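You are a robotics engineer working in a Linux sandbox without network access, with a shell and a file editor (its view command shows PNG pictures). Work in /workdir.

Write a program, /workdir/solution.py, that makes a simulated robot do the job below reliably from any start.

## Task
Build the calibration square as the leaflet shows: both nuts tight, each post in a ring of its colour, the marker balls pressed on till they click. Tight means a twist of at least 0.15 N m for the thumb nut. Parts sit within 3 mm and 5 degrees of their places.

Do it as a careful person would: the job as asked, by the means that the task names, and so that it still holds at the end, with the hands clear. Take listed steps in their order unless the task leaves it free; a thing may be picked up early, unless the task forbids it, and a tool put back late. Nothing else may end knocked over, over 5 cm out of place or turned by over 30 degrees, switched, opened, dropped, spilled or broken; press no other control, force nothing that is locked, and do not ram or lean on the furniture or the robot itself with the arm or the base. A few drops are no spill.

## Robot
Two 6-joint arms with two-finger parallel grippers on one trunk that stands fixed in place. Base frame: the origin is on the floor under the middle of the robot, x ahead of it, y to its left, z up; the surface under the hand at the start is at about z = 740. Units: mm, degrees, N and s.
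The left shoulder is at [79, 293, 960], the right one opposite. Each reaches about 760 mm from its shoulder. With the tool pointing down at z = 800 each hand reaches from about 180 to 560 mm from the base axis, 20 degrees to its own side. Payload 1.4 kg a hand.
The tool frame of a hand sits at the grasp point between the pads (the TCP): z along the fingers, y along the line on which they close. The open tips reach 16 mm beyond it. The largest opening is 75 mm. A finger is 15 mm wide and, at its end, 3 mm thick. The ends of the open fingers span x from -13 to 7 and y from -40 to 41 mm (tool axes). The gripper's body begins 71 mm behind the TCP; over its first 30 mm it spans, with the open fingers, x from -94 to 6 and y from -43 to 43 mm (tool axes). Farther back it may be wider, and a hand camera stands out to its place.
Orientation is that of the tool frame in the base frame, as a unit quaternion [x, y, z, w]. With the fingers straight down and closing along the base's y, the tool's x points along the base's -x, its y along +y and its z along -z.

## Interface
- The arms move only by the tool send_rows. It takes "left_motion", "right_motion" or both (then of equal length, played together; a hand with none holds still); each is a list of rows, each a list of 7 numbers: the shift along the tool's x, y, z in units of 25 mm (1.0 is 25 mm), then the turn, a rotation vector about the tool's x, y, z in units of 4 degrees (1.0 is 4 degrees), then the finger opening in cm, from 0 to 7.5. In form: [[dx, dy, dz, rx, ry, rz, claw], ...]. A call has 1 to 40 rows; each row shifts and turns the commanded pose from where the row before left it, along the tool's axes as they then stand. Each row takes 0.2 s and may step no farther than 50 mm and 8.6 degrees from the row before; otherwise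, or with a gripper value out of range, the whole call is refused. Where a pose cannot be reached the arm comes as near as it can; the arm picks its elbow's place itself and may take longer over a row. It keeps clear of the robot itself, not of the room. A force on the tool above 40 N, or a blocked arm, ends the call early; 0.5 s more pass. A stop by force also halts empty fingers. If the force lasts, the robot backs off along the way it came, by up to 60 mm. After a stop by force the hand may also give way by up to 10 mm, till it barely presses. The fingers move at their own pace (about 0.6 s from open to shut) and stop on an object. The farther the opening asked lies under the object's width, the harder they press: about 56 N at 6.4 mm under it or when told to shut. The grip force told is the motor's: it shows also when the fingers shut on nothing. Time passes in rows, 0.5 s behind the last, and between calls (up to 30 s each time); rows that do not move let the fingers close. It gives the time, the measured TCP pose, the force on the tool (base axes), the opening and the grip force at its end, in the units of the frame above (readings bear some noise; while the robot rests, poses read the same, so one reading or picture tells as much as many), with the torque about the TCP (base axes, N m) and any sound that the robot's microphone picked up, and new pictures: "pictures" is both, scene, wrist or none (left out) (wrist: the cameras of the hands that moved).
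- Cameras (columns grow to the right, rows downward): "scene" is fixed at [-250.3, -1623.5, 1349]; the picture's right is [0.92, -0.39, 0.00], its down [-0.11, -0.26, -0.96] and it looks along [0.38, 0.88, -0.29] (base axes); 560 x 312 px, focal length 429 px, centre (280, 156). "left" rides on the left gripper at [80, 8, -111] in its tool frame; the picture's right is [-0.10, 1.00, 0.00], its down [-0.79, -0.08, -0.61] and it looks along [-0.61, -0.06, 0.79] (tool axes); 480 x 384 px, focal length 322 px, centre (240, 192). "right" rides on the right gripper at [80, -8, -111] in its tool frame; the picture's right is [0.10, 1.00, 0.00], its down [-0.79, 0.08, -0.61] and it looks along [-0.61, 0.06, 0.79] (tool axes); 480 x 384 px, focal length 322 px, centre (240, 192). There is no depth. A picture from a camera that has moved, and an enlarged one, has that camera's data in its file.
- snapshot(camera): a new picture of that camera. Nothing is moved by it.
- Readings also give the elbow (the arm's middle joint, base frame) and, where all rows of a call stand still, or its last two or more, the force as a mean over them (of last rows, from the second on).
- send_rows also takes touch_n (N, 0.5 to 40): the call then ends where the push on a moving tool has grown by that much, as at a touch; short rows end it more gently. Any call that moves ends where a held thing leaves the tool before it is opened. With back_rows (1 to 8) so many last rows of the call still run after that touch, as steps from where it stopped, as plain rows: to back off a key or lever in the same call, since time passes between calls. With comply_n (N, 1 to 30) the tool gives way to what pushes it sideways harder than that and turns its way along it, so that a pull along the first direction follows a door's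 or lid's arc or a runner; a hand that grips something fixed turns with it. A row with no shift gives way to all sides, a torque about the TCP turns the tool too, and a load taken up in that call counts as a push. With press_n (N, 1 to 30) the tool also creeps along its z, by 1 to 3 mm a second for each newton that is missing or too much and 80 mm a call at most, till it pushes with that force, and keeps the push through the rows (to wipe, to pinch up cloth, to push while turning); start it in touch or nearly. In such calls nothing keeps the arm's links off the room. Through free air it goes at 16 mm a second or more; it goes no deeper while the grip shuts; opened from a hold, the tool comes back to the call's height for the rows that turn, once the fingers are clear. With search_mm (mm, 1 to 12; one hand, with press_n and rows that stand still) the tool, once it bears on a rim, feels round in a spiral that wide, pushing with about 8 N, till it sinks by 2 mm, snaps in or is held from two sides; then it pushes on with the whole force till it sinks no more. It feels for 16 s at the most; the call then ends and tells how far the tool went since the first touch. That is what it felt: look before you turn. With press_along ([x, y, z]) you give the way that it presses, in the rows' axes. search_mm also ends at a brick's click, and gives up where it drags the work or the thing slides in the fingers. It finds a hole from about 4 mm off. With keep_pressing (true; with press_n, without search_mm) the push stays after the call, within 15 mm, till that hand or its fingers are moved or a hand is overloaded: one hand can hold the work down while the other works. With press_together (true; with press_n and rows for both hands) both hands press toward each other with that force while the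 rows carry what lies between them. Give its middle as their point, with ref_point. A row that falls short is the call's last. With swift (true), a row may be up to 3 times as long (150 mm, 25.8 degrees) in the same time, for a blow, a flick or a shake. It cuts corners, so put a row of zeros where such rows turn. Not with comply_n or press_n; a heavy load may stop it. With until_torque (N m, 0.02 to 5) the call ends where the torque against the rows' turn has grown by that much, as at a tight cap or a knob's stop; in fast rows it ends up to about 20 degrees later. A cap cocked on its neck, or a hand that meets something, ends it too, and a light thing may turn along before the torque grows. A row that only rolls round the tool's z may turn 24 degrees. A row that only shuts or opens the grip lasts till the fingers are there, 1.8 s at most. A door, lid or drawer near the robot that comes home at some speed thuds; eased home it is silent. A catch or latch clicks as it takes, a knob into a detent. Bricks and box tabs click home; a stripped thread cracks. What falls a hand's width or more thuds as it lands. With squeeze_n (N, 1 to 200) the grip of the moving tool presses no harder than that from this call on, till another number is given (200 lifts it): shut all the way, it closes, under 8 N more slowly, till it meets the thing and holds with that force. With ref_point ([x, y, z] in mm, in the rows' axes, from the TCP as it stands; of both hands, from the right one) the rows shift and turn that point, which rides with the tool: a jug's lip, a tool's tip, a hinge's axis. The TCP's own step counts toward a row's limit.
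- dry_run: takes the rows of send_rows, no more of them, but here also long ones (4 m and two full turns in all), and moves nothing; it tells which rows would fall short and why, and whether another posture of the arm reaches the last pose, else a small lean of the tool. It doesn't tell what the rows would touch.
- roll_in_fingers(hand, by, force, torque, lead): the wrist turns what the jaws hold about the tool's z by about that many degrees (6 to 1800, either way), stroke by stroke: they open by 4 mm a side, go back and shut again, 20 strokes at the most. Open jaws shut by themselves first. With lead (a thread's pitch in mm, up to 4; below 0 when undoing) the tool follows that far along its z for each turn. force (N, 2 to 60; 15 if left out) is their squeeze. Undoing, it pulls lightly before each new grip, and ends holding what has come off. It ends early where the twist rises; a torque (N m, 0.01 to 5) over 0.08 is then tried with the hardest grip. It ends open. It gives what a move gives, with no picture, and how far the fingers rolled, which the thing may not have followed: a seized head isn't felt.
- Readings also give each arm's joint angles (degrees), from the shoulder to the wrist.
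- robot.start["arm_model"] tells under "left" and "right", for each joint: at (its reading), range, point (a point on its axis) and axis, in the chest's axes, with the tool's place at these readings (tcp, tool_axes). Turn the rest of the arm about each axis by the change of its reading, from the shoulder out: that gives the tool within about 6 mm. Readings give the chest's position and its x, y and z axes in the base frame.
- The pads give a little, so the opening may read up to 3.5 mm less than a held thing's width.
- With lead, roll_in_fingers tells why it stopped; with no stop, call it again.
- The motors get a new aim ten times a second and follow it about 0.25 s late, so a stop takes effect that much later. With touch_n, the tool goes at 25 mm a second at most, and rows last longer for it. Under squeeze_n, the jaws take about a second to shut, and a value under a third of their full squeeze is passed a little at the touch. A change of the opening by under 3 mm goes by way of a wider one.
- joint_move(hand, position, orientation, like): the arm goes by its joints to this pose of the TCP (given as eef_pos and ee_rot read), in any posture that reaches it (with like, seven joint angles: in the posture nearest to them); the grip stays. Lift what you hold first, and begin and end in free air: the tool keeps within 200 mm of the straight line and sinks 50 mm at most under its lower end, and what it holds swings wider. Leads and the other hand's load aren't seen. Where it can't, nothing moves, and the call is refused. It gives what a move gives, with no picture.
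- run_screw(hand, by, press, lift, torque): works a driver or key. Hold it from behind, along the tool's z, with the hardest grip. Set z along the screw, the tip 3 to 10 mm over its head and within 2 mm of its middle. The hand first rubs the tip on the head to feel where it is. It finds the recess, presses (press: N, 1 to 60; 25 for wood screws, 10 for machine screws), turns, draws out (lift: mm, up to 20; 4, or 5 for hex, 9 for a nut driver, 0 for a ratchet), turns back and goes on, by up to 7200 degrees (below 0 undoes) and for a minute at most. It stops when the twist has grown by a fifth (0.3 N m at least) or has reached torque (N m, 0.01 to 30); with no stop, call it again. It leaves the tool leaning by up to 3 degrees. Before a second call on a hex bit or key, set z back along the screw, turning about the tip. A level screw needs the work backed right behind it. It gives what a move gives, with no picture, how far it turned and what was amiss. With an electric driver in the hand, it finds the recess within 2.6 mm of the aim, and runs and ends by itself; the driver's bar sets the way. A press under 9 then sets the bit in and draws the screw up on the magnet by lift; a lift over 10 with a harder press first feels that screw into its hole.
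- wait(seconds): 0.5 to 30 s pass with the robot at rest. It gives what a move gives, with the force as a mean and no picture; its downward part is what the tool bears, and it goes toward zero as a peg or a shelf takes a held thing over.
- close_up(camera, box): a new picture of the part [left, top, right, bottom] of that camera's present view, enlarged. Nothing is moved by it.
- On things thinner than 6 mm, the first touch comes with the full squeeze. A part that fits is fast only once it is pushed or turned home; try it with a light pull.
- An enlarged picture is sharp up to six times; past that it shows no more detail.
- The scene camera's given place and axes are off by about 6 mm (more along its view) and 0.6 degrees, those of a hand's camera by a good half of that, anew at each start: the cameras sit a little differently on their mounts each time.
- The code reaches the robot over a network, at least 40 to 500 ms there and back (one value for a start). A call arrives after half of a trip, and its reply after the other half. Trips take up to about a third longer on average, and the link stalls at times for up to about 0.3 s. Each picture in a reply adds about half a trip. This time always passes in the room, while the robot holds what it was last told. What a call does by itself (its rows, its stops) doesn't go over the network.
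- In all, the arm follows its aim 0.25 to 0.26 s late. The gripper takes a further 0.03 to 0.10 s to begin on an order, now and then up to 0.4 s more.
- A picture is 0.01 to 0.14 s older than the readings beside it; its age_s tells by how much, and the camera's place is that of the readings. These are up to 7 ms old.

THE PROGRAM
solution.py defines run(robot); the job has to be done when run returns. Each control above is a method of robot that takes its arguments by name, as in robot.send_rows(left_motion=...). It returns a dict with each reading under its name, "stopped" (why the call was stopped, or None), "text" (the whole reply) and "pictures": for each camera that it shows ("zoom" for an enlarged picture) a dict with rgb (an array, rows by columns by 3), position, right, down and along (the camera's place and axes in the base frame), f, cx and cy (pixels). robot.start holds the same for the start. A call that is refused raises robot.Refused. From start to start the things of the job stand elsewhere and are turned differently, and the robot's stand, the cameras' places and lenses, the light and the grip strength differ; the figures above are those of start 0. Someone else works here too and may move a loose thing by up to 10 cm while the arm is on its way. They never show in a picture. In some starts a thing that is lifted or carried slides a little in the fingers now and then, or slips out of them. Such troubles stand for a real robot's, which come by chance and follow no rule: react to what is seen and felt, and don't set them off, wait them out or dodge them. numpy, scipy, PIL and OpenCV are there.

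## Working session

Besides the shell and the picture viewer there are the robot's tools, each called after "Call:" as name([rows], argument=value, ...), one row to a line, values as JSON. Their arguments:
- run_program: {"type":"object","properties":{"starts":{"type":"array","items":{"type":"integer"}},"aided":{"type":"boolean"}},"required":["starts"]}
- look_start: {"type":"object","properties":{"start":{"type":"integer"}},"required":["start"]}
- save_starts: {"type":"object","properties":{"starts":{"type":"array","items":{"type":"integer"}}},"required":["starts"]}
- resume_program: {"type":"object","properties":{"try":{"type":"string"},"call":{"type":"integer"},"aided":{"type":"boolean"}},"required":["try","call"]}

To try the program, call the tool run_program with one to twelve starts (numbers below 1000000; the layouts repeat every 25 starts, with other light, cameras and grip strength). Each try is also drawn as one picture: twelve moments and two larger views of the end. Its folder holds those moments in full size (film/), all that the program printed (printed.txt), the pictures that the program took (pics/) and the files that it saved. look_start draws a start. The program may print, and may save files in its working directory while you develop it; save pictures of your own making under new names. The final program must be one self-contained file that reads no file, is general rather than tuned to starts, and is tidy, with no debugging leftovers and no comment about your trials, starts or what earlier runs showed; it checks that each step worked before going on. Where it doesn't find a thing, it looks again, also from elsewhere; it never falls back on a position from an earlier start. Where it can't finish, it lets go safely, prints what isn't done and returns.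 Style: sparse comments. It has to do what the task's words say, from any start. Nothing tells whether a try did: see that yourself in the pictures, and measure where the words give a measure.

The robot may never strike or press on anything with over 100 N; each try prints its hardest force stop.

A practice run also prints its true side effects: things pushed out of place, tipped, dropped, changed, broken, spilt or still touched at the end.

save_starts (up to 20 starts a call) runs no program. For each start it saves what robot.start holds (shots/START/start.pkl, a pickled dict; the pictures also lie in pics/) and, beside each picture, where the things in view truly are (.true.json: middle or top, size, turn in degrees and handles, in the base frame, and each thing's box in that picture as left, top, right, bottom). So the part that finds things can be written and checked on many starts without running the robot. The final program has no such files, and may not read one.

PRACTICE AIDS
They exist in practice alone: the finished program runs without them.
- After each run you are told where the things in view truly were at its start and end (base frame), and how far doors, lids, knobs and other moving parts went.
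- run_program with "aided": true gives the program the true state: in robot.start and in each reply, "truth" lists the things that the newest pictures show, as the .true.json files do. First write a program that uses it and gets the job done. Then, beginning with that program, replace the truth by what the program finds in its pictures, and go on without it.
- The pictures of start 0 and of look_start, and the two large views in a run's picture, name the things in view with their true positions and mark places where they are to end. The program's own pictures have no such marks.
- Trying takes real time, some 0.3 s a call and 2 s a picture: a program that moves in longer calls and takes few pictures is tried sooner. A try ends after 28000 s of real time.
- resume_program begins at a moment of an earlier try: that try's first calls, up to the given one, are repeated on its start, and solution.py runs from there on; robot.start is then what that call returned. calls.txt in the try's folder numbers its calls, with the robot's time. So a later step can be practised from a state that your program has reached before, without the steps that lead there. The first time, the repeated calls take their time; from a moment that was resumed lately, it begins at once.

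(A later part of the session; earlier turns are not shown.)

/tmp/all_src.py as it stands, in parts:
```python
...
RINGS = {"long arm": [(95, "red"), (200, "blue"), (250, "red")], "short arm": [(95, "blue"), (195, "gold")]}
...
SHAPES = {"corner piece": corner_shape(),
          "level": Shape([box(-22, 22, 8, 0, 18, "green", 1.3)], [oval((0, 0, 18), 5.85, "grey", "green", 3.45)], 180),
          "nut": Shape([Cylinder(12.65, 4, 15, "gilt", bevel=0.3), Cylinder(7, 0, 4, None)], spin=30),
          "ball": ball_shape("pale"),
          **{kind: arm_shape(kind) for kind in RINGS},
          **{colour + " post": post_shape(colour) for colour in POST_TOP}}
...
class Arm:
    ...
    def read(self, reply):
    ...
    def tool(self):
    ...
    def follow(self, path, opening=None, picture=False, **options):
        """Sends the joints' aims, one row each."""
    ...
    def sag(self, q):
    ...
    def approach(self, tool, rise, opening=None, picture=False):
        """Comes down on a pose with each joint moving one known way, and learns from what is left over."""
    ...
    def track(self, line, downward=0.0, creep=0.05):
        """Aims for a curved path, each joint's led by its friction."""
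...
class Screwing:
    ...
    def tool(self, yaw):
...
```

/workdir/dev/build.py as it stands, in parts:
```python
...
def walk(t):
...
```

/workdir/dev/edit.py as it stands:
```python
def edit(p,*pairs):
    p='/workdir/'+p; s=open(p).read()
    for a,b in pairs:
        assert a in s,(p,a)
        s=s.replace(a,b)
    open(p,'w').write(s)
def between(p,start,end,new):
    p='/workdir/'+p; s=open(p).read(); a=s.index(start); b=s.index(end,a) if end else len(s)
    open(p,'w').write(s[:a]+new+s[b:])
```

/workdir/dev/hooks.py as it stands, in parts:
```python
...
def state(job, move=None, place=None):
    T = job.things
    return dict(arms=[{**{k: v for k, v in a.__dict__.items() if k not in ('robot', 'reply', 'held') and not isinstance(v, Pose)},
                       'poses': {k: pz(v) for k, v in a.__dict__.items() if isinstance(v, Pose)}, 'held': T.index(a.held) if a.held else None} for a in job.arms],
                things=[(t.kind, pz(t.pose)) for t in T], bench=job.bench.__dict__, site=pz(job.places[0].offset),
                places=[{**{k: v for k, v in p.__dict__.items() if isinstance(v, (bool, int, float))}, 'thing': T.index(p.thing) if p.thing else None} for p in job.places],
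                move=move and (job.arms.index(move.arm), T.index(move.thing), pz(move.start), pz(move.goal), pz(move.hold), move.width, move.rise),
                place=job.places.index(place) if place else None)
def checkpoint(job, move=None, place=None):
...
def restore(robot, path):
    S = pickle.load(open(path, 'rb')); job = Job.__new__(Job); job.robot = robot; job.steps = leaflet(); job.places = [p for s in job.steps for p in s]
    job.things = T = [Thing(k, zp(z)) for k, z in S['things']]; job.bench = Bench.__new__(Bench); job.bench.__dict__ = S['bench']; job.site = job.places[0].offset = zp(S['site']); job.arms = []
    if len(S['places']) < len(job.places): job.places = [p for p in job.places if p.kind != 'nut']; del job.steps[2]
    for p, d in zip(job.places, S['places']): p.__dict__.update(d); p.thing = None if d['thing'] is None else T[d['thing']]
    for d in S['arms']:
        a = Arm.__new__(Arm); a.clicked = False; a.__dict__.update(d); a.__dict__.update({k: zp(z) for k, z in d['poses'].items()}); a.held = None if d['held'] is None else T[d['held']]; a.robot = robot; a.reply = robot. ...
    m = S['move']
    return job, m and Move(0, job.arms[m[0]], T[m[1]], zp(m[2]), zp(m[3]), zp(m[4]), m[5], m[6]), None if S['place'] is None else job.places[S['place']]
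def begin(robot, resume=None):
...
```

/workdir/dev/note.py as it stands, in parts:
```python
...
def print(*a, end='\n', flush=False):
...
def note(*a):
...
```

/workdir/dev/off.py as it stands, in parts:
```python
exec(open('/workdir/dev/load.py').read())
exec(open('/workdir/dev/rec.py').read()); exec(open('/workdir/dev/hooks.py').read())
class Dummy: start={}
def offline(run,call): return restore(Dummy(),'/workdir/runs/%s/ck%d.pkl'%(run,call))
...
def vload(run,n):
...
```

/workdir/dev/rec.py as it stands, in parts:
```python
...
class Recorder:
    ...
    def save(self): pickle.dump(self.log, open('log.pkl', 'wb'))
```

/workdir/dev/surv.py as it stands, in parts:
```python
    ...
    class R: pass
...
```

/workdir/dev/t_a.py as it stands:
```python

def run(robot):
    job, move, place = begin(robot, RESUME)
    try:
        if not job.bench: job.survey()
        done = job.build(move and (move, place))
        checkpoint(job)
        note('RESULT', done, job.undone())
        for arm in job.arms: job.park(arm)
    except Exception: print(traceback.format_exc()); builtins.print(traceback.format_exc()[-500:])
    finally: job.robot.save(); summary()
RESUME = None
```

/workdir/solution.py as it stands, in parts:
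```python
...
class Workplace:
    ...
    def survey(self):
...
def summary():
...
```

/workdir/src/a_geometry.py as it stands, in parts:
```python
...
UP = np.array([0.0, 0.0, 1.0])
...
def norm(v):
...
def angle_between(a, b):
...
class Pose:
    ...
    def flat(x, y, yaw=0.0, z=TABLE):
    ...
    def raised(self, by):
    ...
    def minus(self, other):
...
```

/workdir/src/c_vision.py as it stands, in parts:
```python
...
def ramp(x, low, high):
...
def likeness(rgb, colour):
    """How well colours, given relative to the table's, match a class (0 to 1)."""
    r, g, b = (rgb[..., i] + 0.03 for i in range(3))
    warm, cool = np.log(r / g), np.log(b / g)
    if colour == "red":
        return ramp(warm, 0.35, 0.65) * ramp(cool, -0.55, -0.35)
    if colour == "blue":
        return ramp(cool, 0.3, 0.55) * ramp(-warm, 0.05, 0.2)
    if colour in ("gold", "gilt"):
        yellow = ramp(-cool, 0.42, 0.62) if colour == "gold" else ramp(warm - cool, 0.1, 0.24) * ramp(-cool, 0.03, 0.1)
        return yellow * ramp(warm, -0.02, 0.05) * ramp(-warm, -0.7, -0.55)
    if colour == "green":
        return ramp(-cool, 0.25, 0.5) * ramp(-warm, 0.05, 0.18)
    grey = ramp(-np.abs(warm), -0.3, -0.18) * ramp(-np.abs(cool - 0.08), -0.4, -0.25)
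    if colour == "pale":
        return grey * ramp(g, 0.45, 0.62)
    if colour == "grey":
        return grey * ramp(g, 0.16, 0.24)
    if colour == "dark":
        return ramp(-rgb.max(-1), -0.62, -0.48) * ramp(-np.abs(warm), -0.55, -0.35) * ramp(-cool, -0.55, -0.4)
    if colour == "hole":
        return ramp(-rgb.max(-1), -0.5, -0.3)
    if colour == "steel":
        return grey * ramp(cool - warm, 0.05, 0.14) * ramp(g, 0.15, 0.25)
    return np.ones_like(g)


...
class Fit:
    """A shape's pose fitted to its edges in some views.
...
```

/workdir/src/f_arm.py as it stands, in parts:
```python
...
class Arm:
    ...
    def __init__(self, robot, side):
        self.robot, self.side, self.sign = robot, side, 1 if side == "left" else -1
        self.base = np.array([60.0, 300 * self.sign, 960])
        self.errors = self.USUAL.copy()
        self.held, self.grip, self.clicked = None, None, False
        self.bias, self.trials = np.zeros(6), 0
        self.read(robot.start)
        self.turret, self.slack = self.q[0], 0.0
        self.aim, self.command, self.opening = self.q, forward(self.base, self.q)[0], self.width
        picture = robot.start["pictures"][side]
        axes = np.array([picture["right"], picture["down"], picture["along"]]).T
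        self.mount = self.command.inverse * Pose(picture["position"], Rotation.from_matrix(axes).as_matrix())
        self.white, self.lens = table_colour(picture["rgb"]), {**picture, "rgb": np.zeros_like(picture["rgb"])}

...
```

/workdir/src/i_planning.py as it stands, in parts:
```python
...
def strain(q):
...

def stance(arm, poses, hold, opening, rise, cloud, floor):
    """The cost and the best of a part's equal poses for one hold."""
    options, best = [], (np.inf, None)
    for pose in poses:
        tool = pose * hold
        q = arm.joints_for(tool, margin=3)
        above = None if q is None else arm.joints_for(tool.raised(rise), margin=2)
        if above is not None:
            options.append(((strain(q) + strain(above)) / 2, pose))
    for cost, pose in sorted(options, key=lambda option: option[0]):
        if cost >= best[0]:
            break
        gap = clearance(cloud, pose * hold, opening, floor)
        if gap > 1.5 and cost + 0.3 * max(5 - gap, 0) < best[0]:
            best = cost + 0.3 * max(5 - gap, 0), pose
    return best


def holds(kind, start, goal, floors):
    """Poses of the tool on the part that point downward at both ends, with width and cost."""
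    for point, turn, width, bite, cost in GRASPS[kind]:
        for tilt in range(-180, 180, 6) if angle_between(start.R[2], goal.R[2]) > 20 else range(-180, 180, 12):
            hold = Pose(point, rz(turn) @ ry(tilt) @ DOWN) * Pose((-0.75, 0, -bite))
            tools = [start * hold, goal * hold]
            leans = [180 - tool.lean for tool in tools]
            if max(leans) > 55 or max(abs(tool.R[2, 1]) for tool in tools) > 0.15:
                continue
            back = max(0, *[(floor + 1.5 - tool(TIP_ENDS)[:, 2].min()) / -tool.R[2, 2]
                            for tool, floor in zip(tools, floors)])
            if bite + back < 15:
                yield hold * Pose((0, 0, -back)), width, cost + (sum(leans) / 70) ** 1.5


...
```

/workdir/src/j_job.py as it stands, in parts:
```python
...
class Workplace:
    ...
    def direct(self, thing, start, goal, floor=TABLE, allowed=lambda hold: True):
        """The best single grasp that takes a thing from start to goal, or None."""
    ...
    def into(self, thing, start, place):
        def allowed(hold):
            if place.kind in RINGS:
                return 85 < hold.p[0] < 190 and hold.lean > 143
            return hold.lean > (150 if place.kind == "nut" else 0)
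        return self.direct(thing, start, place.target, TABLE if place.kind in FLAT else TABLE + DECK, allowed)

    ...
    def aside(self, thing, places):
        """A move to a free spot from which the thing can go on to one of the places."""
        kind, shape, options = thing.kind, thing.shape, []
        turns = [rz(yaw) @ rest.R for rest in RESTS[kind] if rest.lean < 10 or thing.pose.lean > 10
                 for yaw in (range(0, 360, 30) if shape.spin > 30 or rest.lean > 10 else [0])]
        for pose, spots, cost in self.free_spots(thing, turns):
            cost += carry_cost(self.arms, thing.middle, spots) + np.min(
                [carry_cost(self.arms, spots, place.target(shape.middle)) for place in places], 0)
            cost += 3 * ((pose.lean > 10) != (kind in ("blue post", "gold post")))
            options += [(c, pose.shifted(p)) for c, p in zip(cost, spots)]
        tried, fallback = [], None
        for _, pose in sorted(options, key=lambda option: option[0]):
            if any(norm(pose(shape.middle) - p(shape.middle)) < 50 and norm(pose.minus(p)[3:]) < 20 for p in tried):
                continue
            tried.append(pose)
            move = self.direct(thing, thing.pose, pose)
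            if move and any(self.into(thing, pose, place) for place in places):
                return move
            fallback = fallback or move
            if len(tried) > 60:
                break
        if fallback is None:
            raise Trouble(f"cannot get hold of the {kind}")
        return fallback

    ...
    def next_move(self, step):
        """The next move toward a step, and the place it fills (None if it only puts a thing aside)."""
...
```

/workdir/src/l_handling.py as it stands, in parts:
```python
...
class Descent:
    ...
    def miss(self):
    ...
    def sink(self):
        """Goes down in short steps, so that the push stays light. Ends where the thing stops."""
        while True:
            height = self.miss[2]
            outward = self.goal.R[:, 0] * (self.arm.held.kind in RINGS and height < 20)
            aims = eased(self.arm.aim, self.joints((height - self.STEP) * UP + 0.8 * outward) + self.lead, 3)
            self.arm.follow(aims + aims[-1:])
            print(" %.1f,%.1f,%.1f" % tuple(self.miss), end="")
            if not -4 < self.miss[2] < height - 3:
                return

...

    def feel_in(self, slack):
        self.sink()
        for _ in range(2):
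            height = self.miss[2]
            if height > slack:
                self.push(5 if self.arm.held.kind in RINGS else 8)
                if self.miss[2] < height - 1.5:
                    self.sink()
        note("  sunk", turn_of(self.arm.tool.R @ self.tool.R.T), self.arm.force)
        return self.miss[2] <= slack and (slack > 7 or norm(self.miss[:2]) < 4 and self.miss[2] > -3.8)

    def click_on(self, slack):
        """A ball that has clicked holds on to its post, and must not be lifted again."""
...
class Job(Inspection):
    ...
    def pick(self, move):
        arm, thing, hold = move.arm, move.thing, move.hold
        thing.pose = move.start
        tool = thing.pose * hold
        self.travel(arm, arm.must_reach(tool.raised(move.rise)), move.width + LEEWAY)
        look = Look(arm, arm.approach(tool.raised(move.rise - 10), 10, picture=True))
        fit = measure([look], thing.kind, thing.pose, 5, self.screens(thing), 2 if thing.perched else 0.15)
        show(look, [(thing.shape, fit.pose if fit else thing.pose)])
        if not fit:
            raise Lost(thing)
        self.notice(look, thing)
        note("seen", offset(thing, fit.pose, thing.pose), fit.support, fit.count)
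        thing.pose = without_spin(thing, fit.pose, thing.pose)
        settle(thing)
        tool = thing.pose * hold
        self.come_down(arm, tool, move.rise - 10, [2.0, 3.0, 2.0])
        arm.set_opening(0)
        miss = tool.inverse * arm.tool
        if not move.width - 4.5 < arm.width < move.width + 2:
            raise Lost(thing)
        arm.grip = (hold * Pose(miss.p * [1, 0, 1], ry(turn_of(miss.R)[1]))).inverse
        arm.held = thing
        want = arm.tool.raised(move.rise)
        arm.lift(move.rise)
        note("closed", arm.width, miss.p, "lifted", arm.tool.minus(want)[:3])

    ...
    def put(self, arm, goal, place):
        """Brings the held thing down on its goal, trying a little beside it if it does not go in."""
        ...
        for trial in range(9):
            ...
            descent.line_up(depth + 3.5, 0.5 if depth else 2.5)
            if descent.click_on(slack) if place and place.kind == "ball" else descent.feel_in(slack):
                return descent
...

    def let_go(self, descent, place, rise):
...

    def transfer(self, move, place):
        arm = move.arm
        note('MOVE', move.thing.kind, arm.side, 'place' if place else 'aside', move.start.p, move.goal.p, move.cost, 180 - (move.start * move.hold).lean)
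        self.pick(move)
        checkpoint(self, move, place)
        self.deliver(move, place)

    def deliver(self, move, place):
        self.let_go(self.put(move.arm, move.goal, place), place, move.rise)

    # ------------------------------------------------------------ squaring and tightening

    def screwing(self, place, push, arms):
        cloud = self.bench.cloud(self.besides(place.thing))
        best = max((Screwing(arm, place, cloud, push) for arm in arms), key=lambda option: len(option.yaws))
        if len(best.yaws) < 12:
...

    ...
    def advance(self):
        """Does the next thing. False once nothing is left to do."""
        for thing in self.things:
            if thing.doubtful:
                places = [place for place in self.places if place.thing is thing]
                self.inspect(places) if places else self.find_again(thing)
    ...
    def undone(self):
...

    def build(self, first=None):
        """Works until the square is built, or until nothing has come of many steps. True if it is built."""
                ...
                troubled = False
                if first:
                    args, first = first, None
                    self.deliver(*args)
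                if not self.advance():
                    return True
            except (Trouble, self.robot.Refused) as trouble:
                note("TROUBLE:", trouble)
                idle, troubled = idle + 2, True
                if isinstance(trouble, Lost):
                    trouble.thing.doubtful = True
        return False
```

```bash
cd /workdir && python - <<'E'
import json,glob,collections
for s in range(20):
    seen={}
    for f in glob.glob(f'shots/{s}/**/*.true.json',recursive=True):
        d=json.load(open(f))
        d=d if isinstance(d,list) else d.get('things',d)
        for t in d:
            m=t.get('middle') or t.get('top') or t.get('middle_mm')
            if m is None:
                m=[v for k,v in t.items() if isinstance(v,list) and len(v)==3][0]
            seen[(t.get('name') or t.get('what'),tuple(round(x) for x in m))]=t
    c=collections.Counter((k[0].replace('marker ','').replace(' post','').replace('spirit ',''),k[1][2]) for k in seen if 'ball' in k[0] or 'post' in k[0] or 'level' in k[0] or 'nut' in k[0])
    usual={('ball',754),('level',749),('thumb nut',747),('tall gold',786),('medium blue',775),('short red',759)}
    print(s,{k:v for k,v in c.items() if k not in usual},end='; ')
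E
```

```text
0 {}; 1 {}; 2 {}; 3 {}; 4 {('short red', 767): 1, ('ball', 751): 1}; 5 {('ball', 762): 1}; 6 {}; 7 {('short red', 767): 1}; 8 {}; 9 {('ball', 762): 1}; 10 {('ball', 762): 1}; 11 {}; 12 {}; 13 {('short red', 767): 1, ('ball', 762): 1}; 14 {}; 15 {}; 16 {}; 17 {}; 18 {}; 19 {}; 
```

```bash
cd /workdir/dev && python - <<'E'
from edit import *
edit('../src/c_vision.py',
 ("return ramp(warm, 0.35, 0.65) * ramp(cool, -0.55, -0.35)","return ramp(warm + 0.8 * np.clip(cool, 0, 0.2), 0.35, 0.65) * ramp(cool, -0.55, -0.35)"),
 ("return ramp(cool, 0.3, 0.55) * ramp(-warm, 0.05, 0.2)","return ramp(cool, 0.3, 0.55) * ramp(cool - warm, 0.36, 0.6)"))
edit('../src/i_planning.py',
 ('''def holds(kind''','''def glance(tool):
    """How far from straight down the hand's camera looks."""
    return angle_between(tool.R @ [-0.61, 0, 0.79], -UP)


def holds(kind'''),
 ("cost + (sum(leans) / 70) ** 1.5","cost + (sum(leans) / 70) ** 1.5 + ramp(glance(tools[1]), 65, 90)"))
edit('../src/j_job.py',
 ('''            if place.kind in RINGS:
                return 85 < hold.p[0] < 190 and hold.lean > 143
            return hold.lean > (150 if place.kind == "nut" else 0)
''','''            if start.lean > 20:
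                return place.kind != "ball"
            return (glance(hold) < 68 and hold.lean > (150 if place.kind == "nut" else 143)
                    and (place.kind not in RINGS or 85 < hold.p[0] < 190))
'''),
 ('''        tried, fallback = [], None
        for _, pose in sorted(options, key=lambda option: option[0]):
            if any(''','''        classes, fallback = ([], []), None
        for _, pose in sorted(options, key=lambda option: option[0]):
            tried = classes[int(pose.lean > 10)]
            if len(tried) > 40 or any('''),
 ('''norm(pose(shape.middle) - p(shape.middle)) < 50 and norm(pose.minus(p)[3:]) < 20 for p in tried):''',
  '''norm(pose(shape.middle) - other(shape.middle)) < 50
                                      and norm(pose.minus(other)[3:]) < 20 for other in tried):'''),
 ('''            if move and any(self.into(thing, pose, place) for place in places):
                return move
            fallback = fallback or move
            if len(tried) > 60:
                break
''','''            if move and (self.direct(thing, pose, Pose.flat(*pose.p[:2], 0)) if kind == "ball" and pose.lean > 10
                         else any(self.into(thing, pose, place) for place in places)):
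                return move
            fallback = fallback or move
'''))
edit('../src/l_handling.py',
 ("+ 0.8 * outward)","+ 1.4 * outward)"),
 ('''    def feel_in(self, slack):
        self.sink()
''','''    def draw_out(self):
        """Frees the end of an arm that has caught on the corner's block."""
        arm = self.arm
        line = arm.line(arm.tool, 2.5 * self.goal.R[:, 0] - UP)
        aims = arm.track(line - arm.sag(arm.q), 2.0)
        arm.follow(aims + aims[-1:])
        note("drawn", self.miss)
        self.sink()

    def feel_in(self, slack):
        self.sink()
        if self.arm.held.kind in RINGS and 7 < self.miss[2] < 14:
            self.draw_out()
'''),
 ('''            if descent.click_on(slack) if place''','''            if not place and arm.held.shape.spin == 0:
                arm.approach(descent.tool.raised(0.5), 12)
                return descent
            if descent.click_on(slack) if place'''))
E
grep -n "def flat" -A4 ../src/a_geometry.py; cd .. && python dev/build.py rec note hooks t_a && cd dev && time python surv.py 035_start0 035_start2 035_start3 035_start4 2>&1 | cut -c1-200; nproc
```

```text
98:    def flat(x, y, yaw=0.0, z=TABLE):
99-        return Pose((x, y, z), rz(yaw))
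100-
101-    def __mul__(self, other):
102-        return Pose(self.p + self.R @ other.p, self.R @ other.R)
2255 lines
035_start0 45 0.5 4633
 off [2.94 1.97 0.04] rms [0.36 0.45 0.37]
    corner piece 1 [(6,)]
    long arm 1 [(7,)]
    short arm 1 [(5,)]
    nut 2 [(10,), (6,)]
    level 2 [(10,), (6,)]
    red post 2 [(6,), (5,)]
    blue post 2 [(6, 522, -286, 748), (6,)]
    gold post 2 [(6,), (5,)]
    ball 6 [(10, 337, -133, 740), (7,), (6,), (6,), (5,), (4, 557, -511, 740)]
035_start2 23 0.3 3856
 off [-8.81 -1.67  0.2 ] rms [0.22 0.45 0.69]
    corner piece 1 [(7,)]
    long arm 1 [(5,)]
    short arm 1 [(7,)]
    nut 2 [(6,), (5,)]
    level 2 [(7,), (6,)]
    red post 2 [(6,), (5,)]
    blue post 2 [(8,), (5,)]
    gold post 2 [(4,), (3,)]
    ball 6 [(11, 351, -161, 740), (8, 480, -217, 740), (7, 458, -101, 740), (7,), (6,), (5,)]
035_start3 39 0.3 5169
 off [-5.31 -1.73  0.11] rms [0.61 0.24 0.68]
    corner piece 1 [(5,)]
    long arm 1 [(6,)]
    short arm 1 [(4,)]
    nut 2 [(6,), (3,)]
    level 2 [(5,), (5,)]
    red post 2 [(5,), (4,)]
    blue post 2 [(8,), (5,)]
    gold post 2 [(5,), (5,)]
    ball 6 [(8,), (8, 319, -104, 741), (8, 442, -127, 740), (7,), (6,), (5, 403, -395, 740)]
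035_start4 34 0.3 4627
 off [-0.62  0.73  0.38] rms [3.28 1.99 3.4 ]
    corner piece 1 [(7,)]
    long arm 1 [(8,)]
    short arm 1 [(4,)]
    nut 2 [(6,), (6,)]
    level 2 [(8,), (6,)]
    red post 2 [(6,), (6, 645, -377, 741)]
    blue post 2 [(8,), (5,)]
    gold post 2 [(8,), (6,)]
    ball 6 [(9, 405, -134, 740), (8,), (8,), (8,), (6, 433, -429, 741), (6,)]
2Traceback (most recent call last):
  File "<stdin>", line 2, in <module>
  File "/workdir/dev/edit.py", line 2, in edit
    p='/workdir/'+p; s=open(p).read()
                       ~~~~^^^
FileNotFoundError: [Errno 2] No such file or directory: '/workdir/../src/c_vision.py'

real	2m25.299s
user	2m24.708s
sys	0m1.424s
```

```bash
cd /workdir/dev && python - <<'E'
from edit import *
edit('src/c_vision.py',
 ("return ramp(warm, 0.35, 0.65) * ramp(cool, -0.55, -0.35)","return ramp(warm + 0.8 * np.clip(cool, 0, 0.2), 0.35, 0.65) * ramp(cool, -0.55, -0.35)"),
 ("return ramp(cool, 0.3, 0.55) * ramp(-warm, 0.05, 0.2)","return ramp(cool, 0.3, 0.55) * ramp(cool - warm, 0.36, 0.6)"))
edit('src/i_planning.py',
 ('''def holds(kind''','''def glance(tool):
    """How far from straight down the hand's camera looks."""
    return angle_between(tool.R @ [-0.61, 0, 0.79], -UP)


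def holds(kind'''),
 ("cost + (sum(leans) / 70) ** 1.5","cost + (sum(leans) / 70) ** 1.5 + ramp(glance(tools[1]), 65, 90)"))
edit('src/j_job.py',
 ('''            if place.kind in RINGS:
                return 85 < hold.p[0] < 190 and hold.lean > 143
            return hold.lean > (150 if place.kind == "nut" else 0)
''','''            if start.lean > 20:
                return place.kind != "ball"
            return (glance(hold) < 68 and hold.lean > (150 if place.kind == "nut" else 143)
                    and (place.kind not in RINGS or 85 < hold.p[0] < 190))
'''),
 ('''        tried, fallback = [], None
        for _, pose in sorted(options, key=lambda option: option[0]):
            if any(''','''        classes, fallback = ([], []), None
        for _, pose in sorted(options, key=lambda option: option[0]):
            tried = classes[int(pose.lean > 10)]
            if len(tried) > 40 or any('''),
 ('''norm(pose(shape.middle) - p(shape.middle)) < 50 and norm(pose.minus(p)[3:]) < 20 for p in tried):''',
  '''norm(pose(shape.middle) - other(shape.middle)) < 50
                                      and norm(pose.minus(other)[3:]) < 20 for other in tried):'''),
 ('''            if move and any(self.into(thing, pose, place) for place in places):
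                return move
            fallback = fallback or move
            if len(tried) > 60:
                break
''','''            if move and (self.direct(thing, pose, Pose.flat(*pose.p[:2])) if kind == "ball" and pose.lean > 10
                         else any(self.into(thing, pose, place) for place in places)):
                return move
            fallback = fallback or move
'''))
edit('src/l_handling.py',
 ("+ 0.8 * outward)","+ 1.4 * outward)"),
 ('''    def feel_in(self, slack):
        self.sink()
''','''    def draw_out(self):
        """Frees the end of an arm that has caught on the corner's block."""
        arm = self.arm
        line = arm.line(arm.tool, 2.5 * self.goal.R[:, 0] - UP)
        aims = arm.track(line - arm.sag(arm.q), 2.0)
        arm.follow(aims + aims[-1:])
        note("drawn", self.miss)
        self.sink()

    def feel_in(self, slack):
        self.sink()
        if self.arm.held.kind in RINGS and 7 < self.miss[2] < 14:
            self.draw_out()
'''),
 ('''            if descent.click_on(slack) if place''','''            if not place and arm.held.shape.spin == 0:
                arm.approach(descent.tool.raised(0.5), 12)
                return descent
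            if descent.click_on(slack) if place'''))
E
cd .. && python dev/build.py rec note hooks t_a && cd dev && (python surv.py 035_start0 035_start3 2>&1 | grep -v "ball\|level\|nut" | tr '\n' ' ' | cut -c1-900 &) ; python - <<'E'
exec(open('off.py').read())
for run,n in (('035_start3',38),('035_start2',50),('035_start4',43),('035_start4',17)):
    v,items=vload(run,n); k,p=items[0]
    f=Fit([v],SHAPES[k],p,[3,3,1,.3,.3,1],3); print(run,k,f.support)
job,_,_=offline('035_start4',688)
t=time.time();m,pl=job.next_move(job.steps[-1]);print(time.time()-t,m.arm.side,m.start.p,m.start.yaw,m.goal.p,m.goal.lean,m.goal.yaw,m.cost,glance(m.start*m.hold),glance(m.goal*m.hold))
m.thing.pose=m.goal
t=time.time();m,pl=job.next_move(job.steps[-1]);print(time.time()-t,m.arm.side,m.start.p,m.goal.p,m.goal.lean,m.cost,glance(m.start*m.hold),glance(m.goal*m.hold))
E
sleep 60
```

```text
2276 lines
035_start3 blue post 0.9245283018867925
035_start2 blue post 0.9056603773584906
035_start4 blue post 0.9711538461538461
035_start4 long arm 0.6239316239316239
2.367929220199585 right [314.43  48.5  746.86] 9.36191656114988 [308.14  53.15 746.85] 78.0 29.999999999999996 0.14588406354055072 43.67359333636458 43.673593339830454
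0.11930322647094727 left [308.14  53.15 746.85] [320.  60. 740.] 0.0 1.8785391048719722 1.6735933398305824 79.67359333983045
```

```bash
cd /workdir/dev && cat build.py && head -30 ../src/a_geometry.py && cat rec.py && python - <<'E'
from edit import *
edit('src/i_planning.py',
 ("def stance(arm, poses, hold, opening, rise, cloud, floor):","def stance(arm, poses, hold, opening, rise, cloud, floor):"),
 ("            options.append(((strain(q) + strain(above)) / 2, pose))",
  "            failures = sum(norm(miss[:3]) < 25 and norm(miss[3:]) < 20 for miss in map(tool.minus, arm.failed_at))\n"
  "            options.append(((strain(q) + strain(above)) / 2 + 0.7 * failures, pose))"))
edit('src/f_arm.py',
 ("        self.held, self.grip, self.clicked = None, None, False\n","        self.held, self.grip, self.clicked, self.failed_at = None, None, False, []\n"))
between('src/l_handling.py',"    def transfer(","    # ------------------------------------------------------------ squaring",'''    def transfer(self, move, place):
        """Takes a thing to its goal. A pose of the hand at which that fails is less likely to be chosen again."""
        arm = move.arm
        note('MOVE', move.thing.kind, arm.side, 'place' if place else 'aside', move.start.p, move.goal.p, move.cost, 180 - (move.start * move.hold).lean)
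        try:
            if not arm.held:  # dev
                self.pick(move)  # dev
            # final: self.pick(move)
            checkpoint(self, move, place)
            self.let_go(self.put(arm, move.goal, place), place, move.rise)
        except Trouble:
            arm.failed_at.append((move.goal if arm.held else move.start) * move.hold)
            raise

''')
edit('src/l_handling.py',
 ('''        want = arm.tool.raised(move.rise)
''',''),
 (''', "lifted", arm.tool.minus(want)[:3])''',')'),
 ('''        for thing in self.things:
            if thing.doubtful:
                places''','''        if self.bench is None:
            self.survey()
        for thing in self.things:
            if thing.doubtful:
                places'''),
 ("def build(self, first=None):","def build(self):"),
 ('''                if first:
                    args, first = first, None
                    self.deliver(*args)
''',''),
 ("except (Trouble, self.robot.Refused) as trouble:\n                note(\"TROUBLE:\", trouble)","except (Trouble, ValueError, self.robot.Refused) as trouble:\n                note(\"TROUBLE:\", trouble, '' if isinstance(trouble, Trouble) else traceback.format_exc()[-700:])"),
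 ('''                    trouble.thing.doubtful = True
        return False''','''                    trouble.thing.doubtful = True
        return False

    def finish(self):
        """Puts down what is still held and takes both hands out of the way."""
        for arm in self.arms:
            for step in (self.withdraw, self.park):
                with contextlib.suppress(Trouble, self.robot.Refused):
                    step(arm)
'''))
open('../src/z_run.txt','w').write('''

def run(robot):
    job, built = Job(robot), False
    try:
        built = job.build()
    except Exception as error:
        print("Stopped by an error:", repr(error))
    job.finish()
    print("The square is built." if built else "Not done: " + (", ".join(job.undone()) or "the last check") + ".")
''')
open('t_a.py','w').write('''
def run(robot):
    job, move, place = begin(robot, RESUME)
    try:
        if move:
            advance = job.advance
            def once():
                job.advance = advance; job.transfer(move, place); return True
            job.advance = once
        done = job.build()
        checkpoint(job)
        note('RESULT', done, job.undone())
        job.finish()
    except Exception: print(traceback.format_exc()); builtins.print(traceback.format_exc()[-500:])
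    finally: job.robot.save(); summary()
RESUME = None
''')
edit('dev/hooks.py',("a.clicked = False; a.__dict__.update(d);","a.clicked = False; a.__dict__.update(d); a.failed_at = [];"),
 ("if k not in ('robot', 'reply', 'held')","if k not in ('robot', 'reply', 'held', 'failed_at')"))
open('final.py','w').write('''"""Builds the program without its development calls: python final.py [target]"""
import ast, glob, re, sys
text = ''.join(open(f).read().rstrip('\\n') + '\\n' for f in sorted(glob.glob('/workdir/src/*.py')))
text = re.sub(r'.*# dev\\n', '', text).replace('# final: ', '')
def dev(node):
    if isinstance(node, ast.Expr):
        return isinstance(node.value, ast.Call) and getattr(node.value.func, 'id', '') in ('note', 'show', 'checkpoint', 'print')
    return isinstance(node, (ast.If, ast.For)) and not node.orelse and all(map(dev, node.body))
drop = {i for node in ast.walk(ast.parse(text)) if dev(node) for i in range(node.lineno, node.end_lineno + 1)}
text = ''.join(line for i, line in enumerate(text.splitlines(True), 1) if i not in drop)
text = text.replace('import pickle\\n', '') + open('/workdir/src/z_run.txt').read()
compile(text, 'solution', 'exec')
open(sys.argv[1] if len(sys.argv) > 1 else '/workdir/solution.py', 'w').write(text)
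print(text.count('\\n'), 'lines')
''')
E
python final.py /tmp/final.py; python -m pyflakes /tmp/final.py; cd ..; python dev/build.py rec note hooks t_a; cp -r src bak/src_1620
```

```text
import sys;sys.path.insert(0,'/workdir/dev')
import glob
src=''.join(open(f).read() for f in sorted(glob.glob('/workdir/src/*.py')))
for t in sys.argv[1:]: src+='\n\n'+open(f'/workdir/dev/{t}.py').read()
open('/workdir/solution.py','w').write(src)
print(len(src.splitlines()),'lines')

import symtable, builtins
def walk(t):
    yield t
    for c in t.get_children(): yield from walk(c)
top = symtable.symtable(src, 'solution.py', 'exec')
known = {s.get_name() for s in top.get_symbols() if s.is_assigned() or s.is_imported() or s.is_namespace()} | set(dir(builtins))
bad = {(t.get_name(), s.get_name()) for t in walk(top) for s in t.get_symbols() if s.is_global() and s.is_referenced() and s.get_name() not in known}
if bad: print('UNDEFINED', bad)
"""Builds the calibration square: corner piece, arms, thumb nuts, levels, posts and marker balls."""
import contextlib
import copy
import functools
import itertools
import math

import cv2
import numpy as np
from scipy import ndimage
from scipy.spatial import ConvexHull
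from scipy.spatial.transform import Rotation

TABLE = 740.0
ORIGIN = np.zeros(3)
UP = np.array([0.0, 0.0, 1.0])
DOWN = np.diag([-1.0, 1.0, -1.0])


class Trouble(Exception):
    """A step did not work."""


class Lost(Trouble):
    """A thing is not where it was."""

    def __init__(self, thing):
        super().__init__(f"the {thing.kind} is not where it should be")
        self.thing = thing

import pickle, os, time
class Recorder:
    def __init__(self, robot):
        self.robot, self.start, self.Refused, self.log = robot, robot.start, robot.Refused, []
        self.keep('start', {}, robot.start)
    def keep(self, name, args, r):
        r = dict(r); r.pop('arm_model', None)
        r['pictures'] = {k: {**p, 'rgb': None, 'sum': int(p['rgb'].astype(np.int64).sum())} for k, p in r.get('pictures', {}).items()}
        self.log.append((name, args, r))
    def __getattr__(self, name):
        def call(**args):
            r = getattr(self.robot, name)(**args); self.keep(name, args, r); return r
        return call
    def save(self): pickle.dump(self.log, open('log.pkl', 'wb'))
2159 lines
2291 lines
python3.13: No module named pyflakes
```

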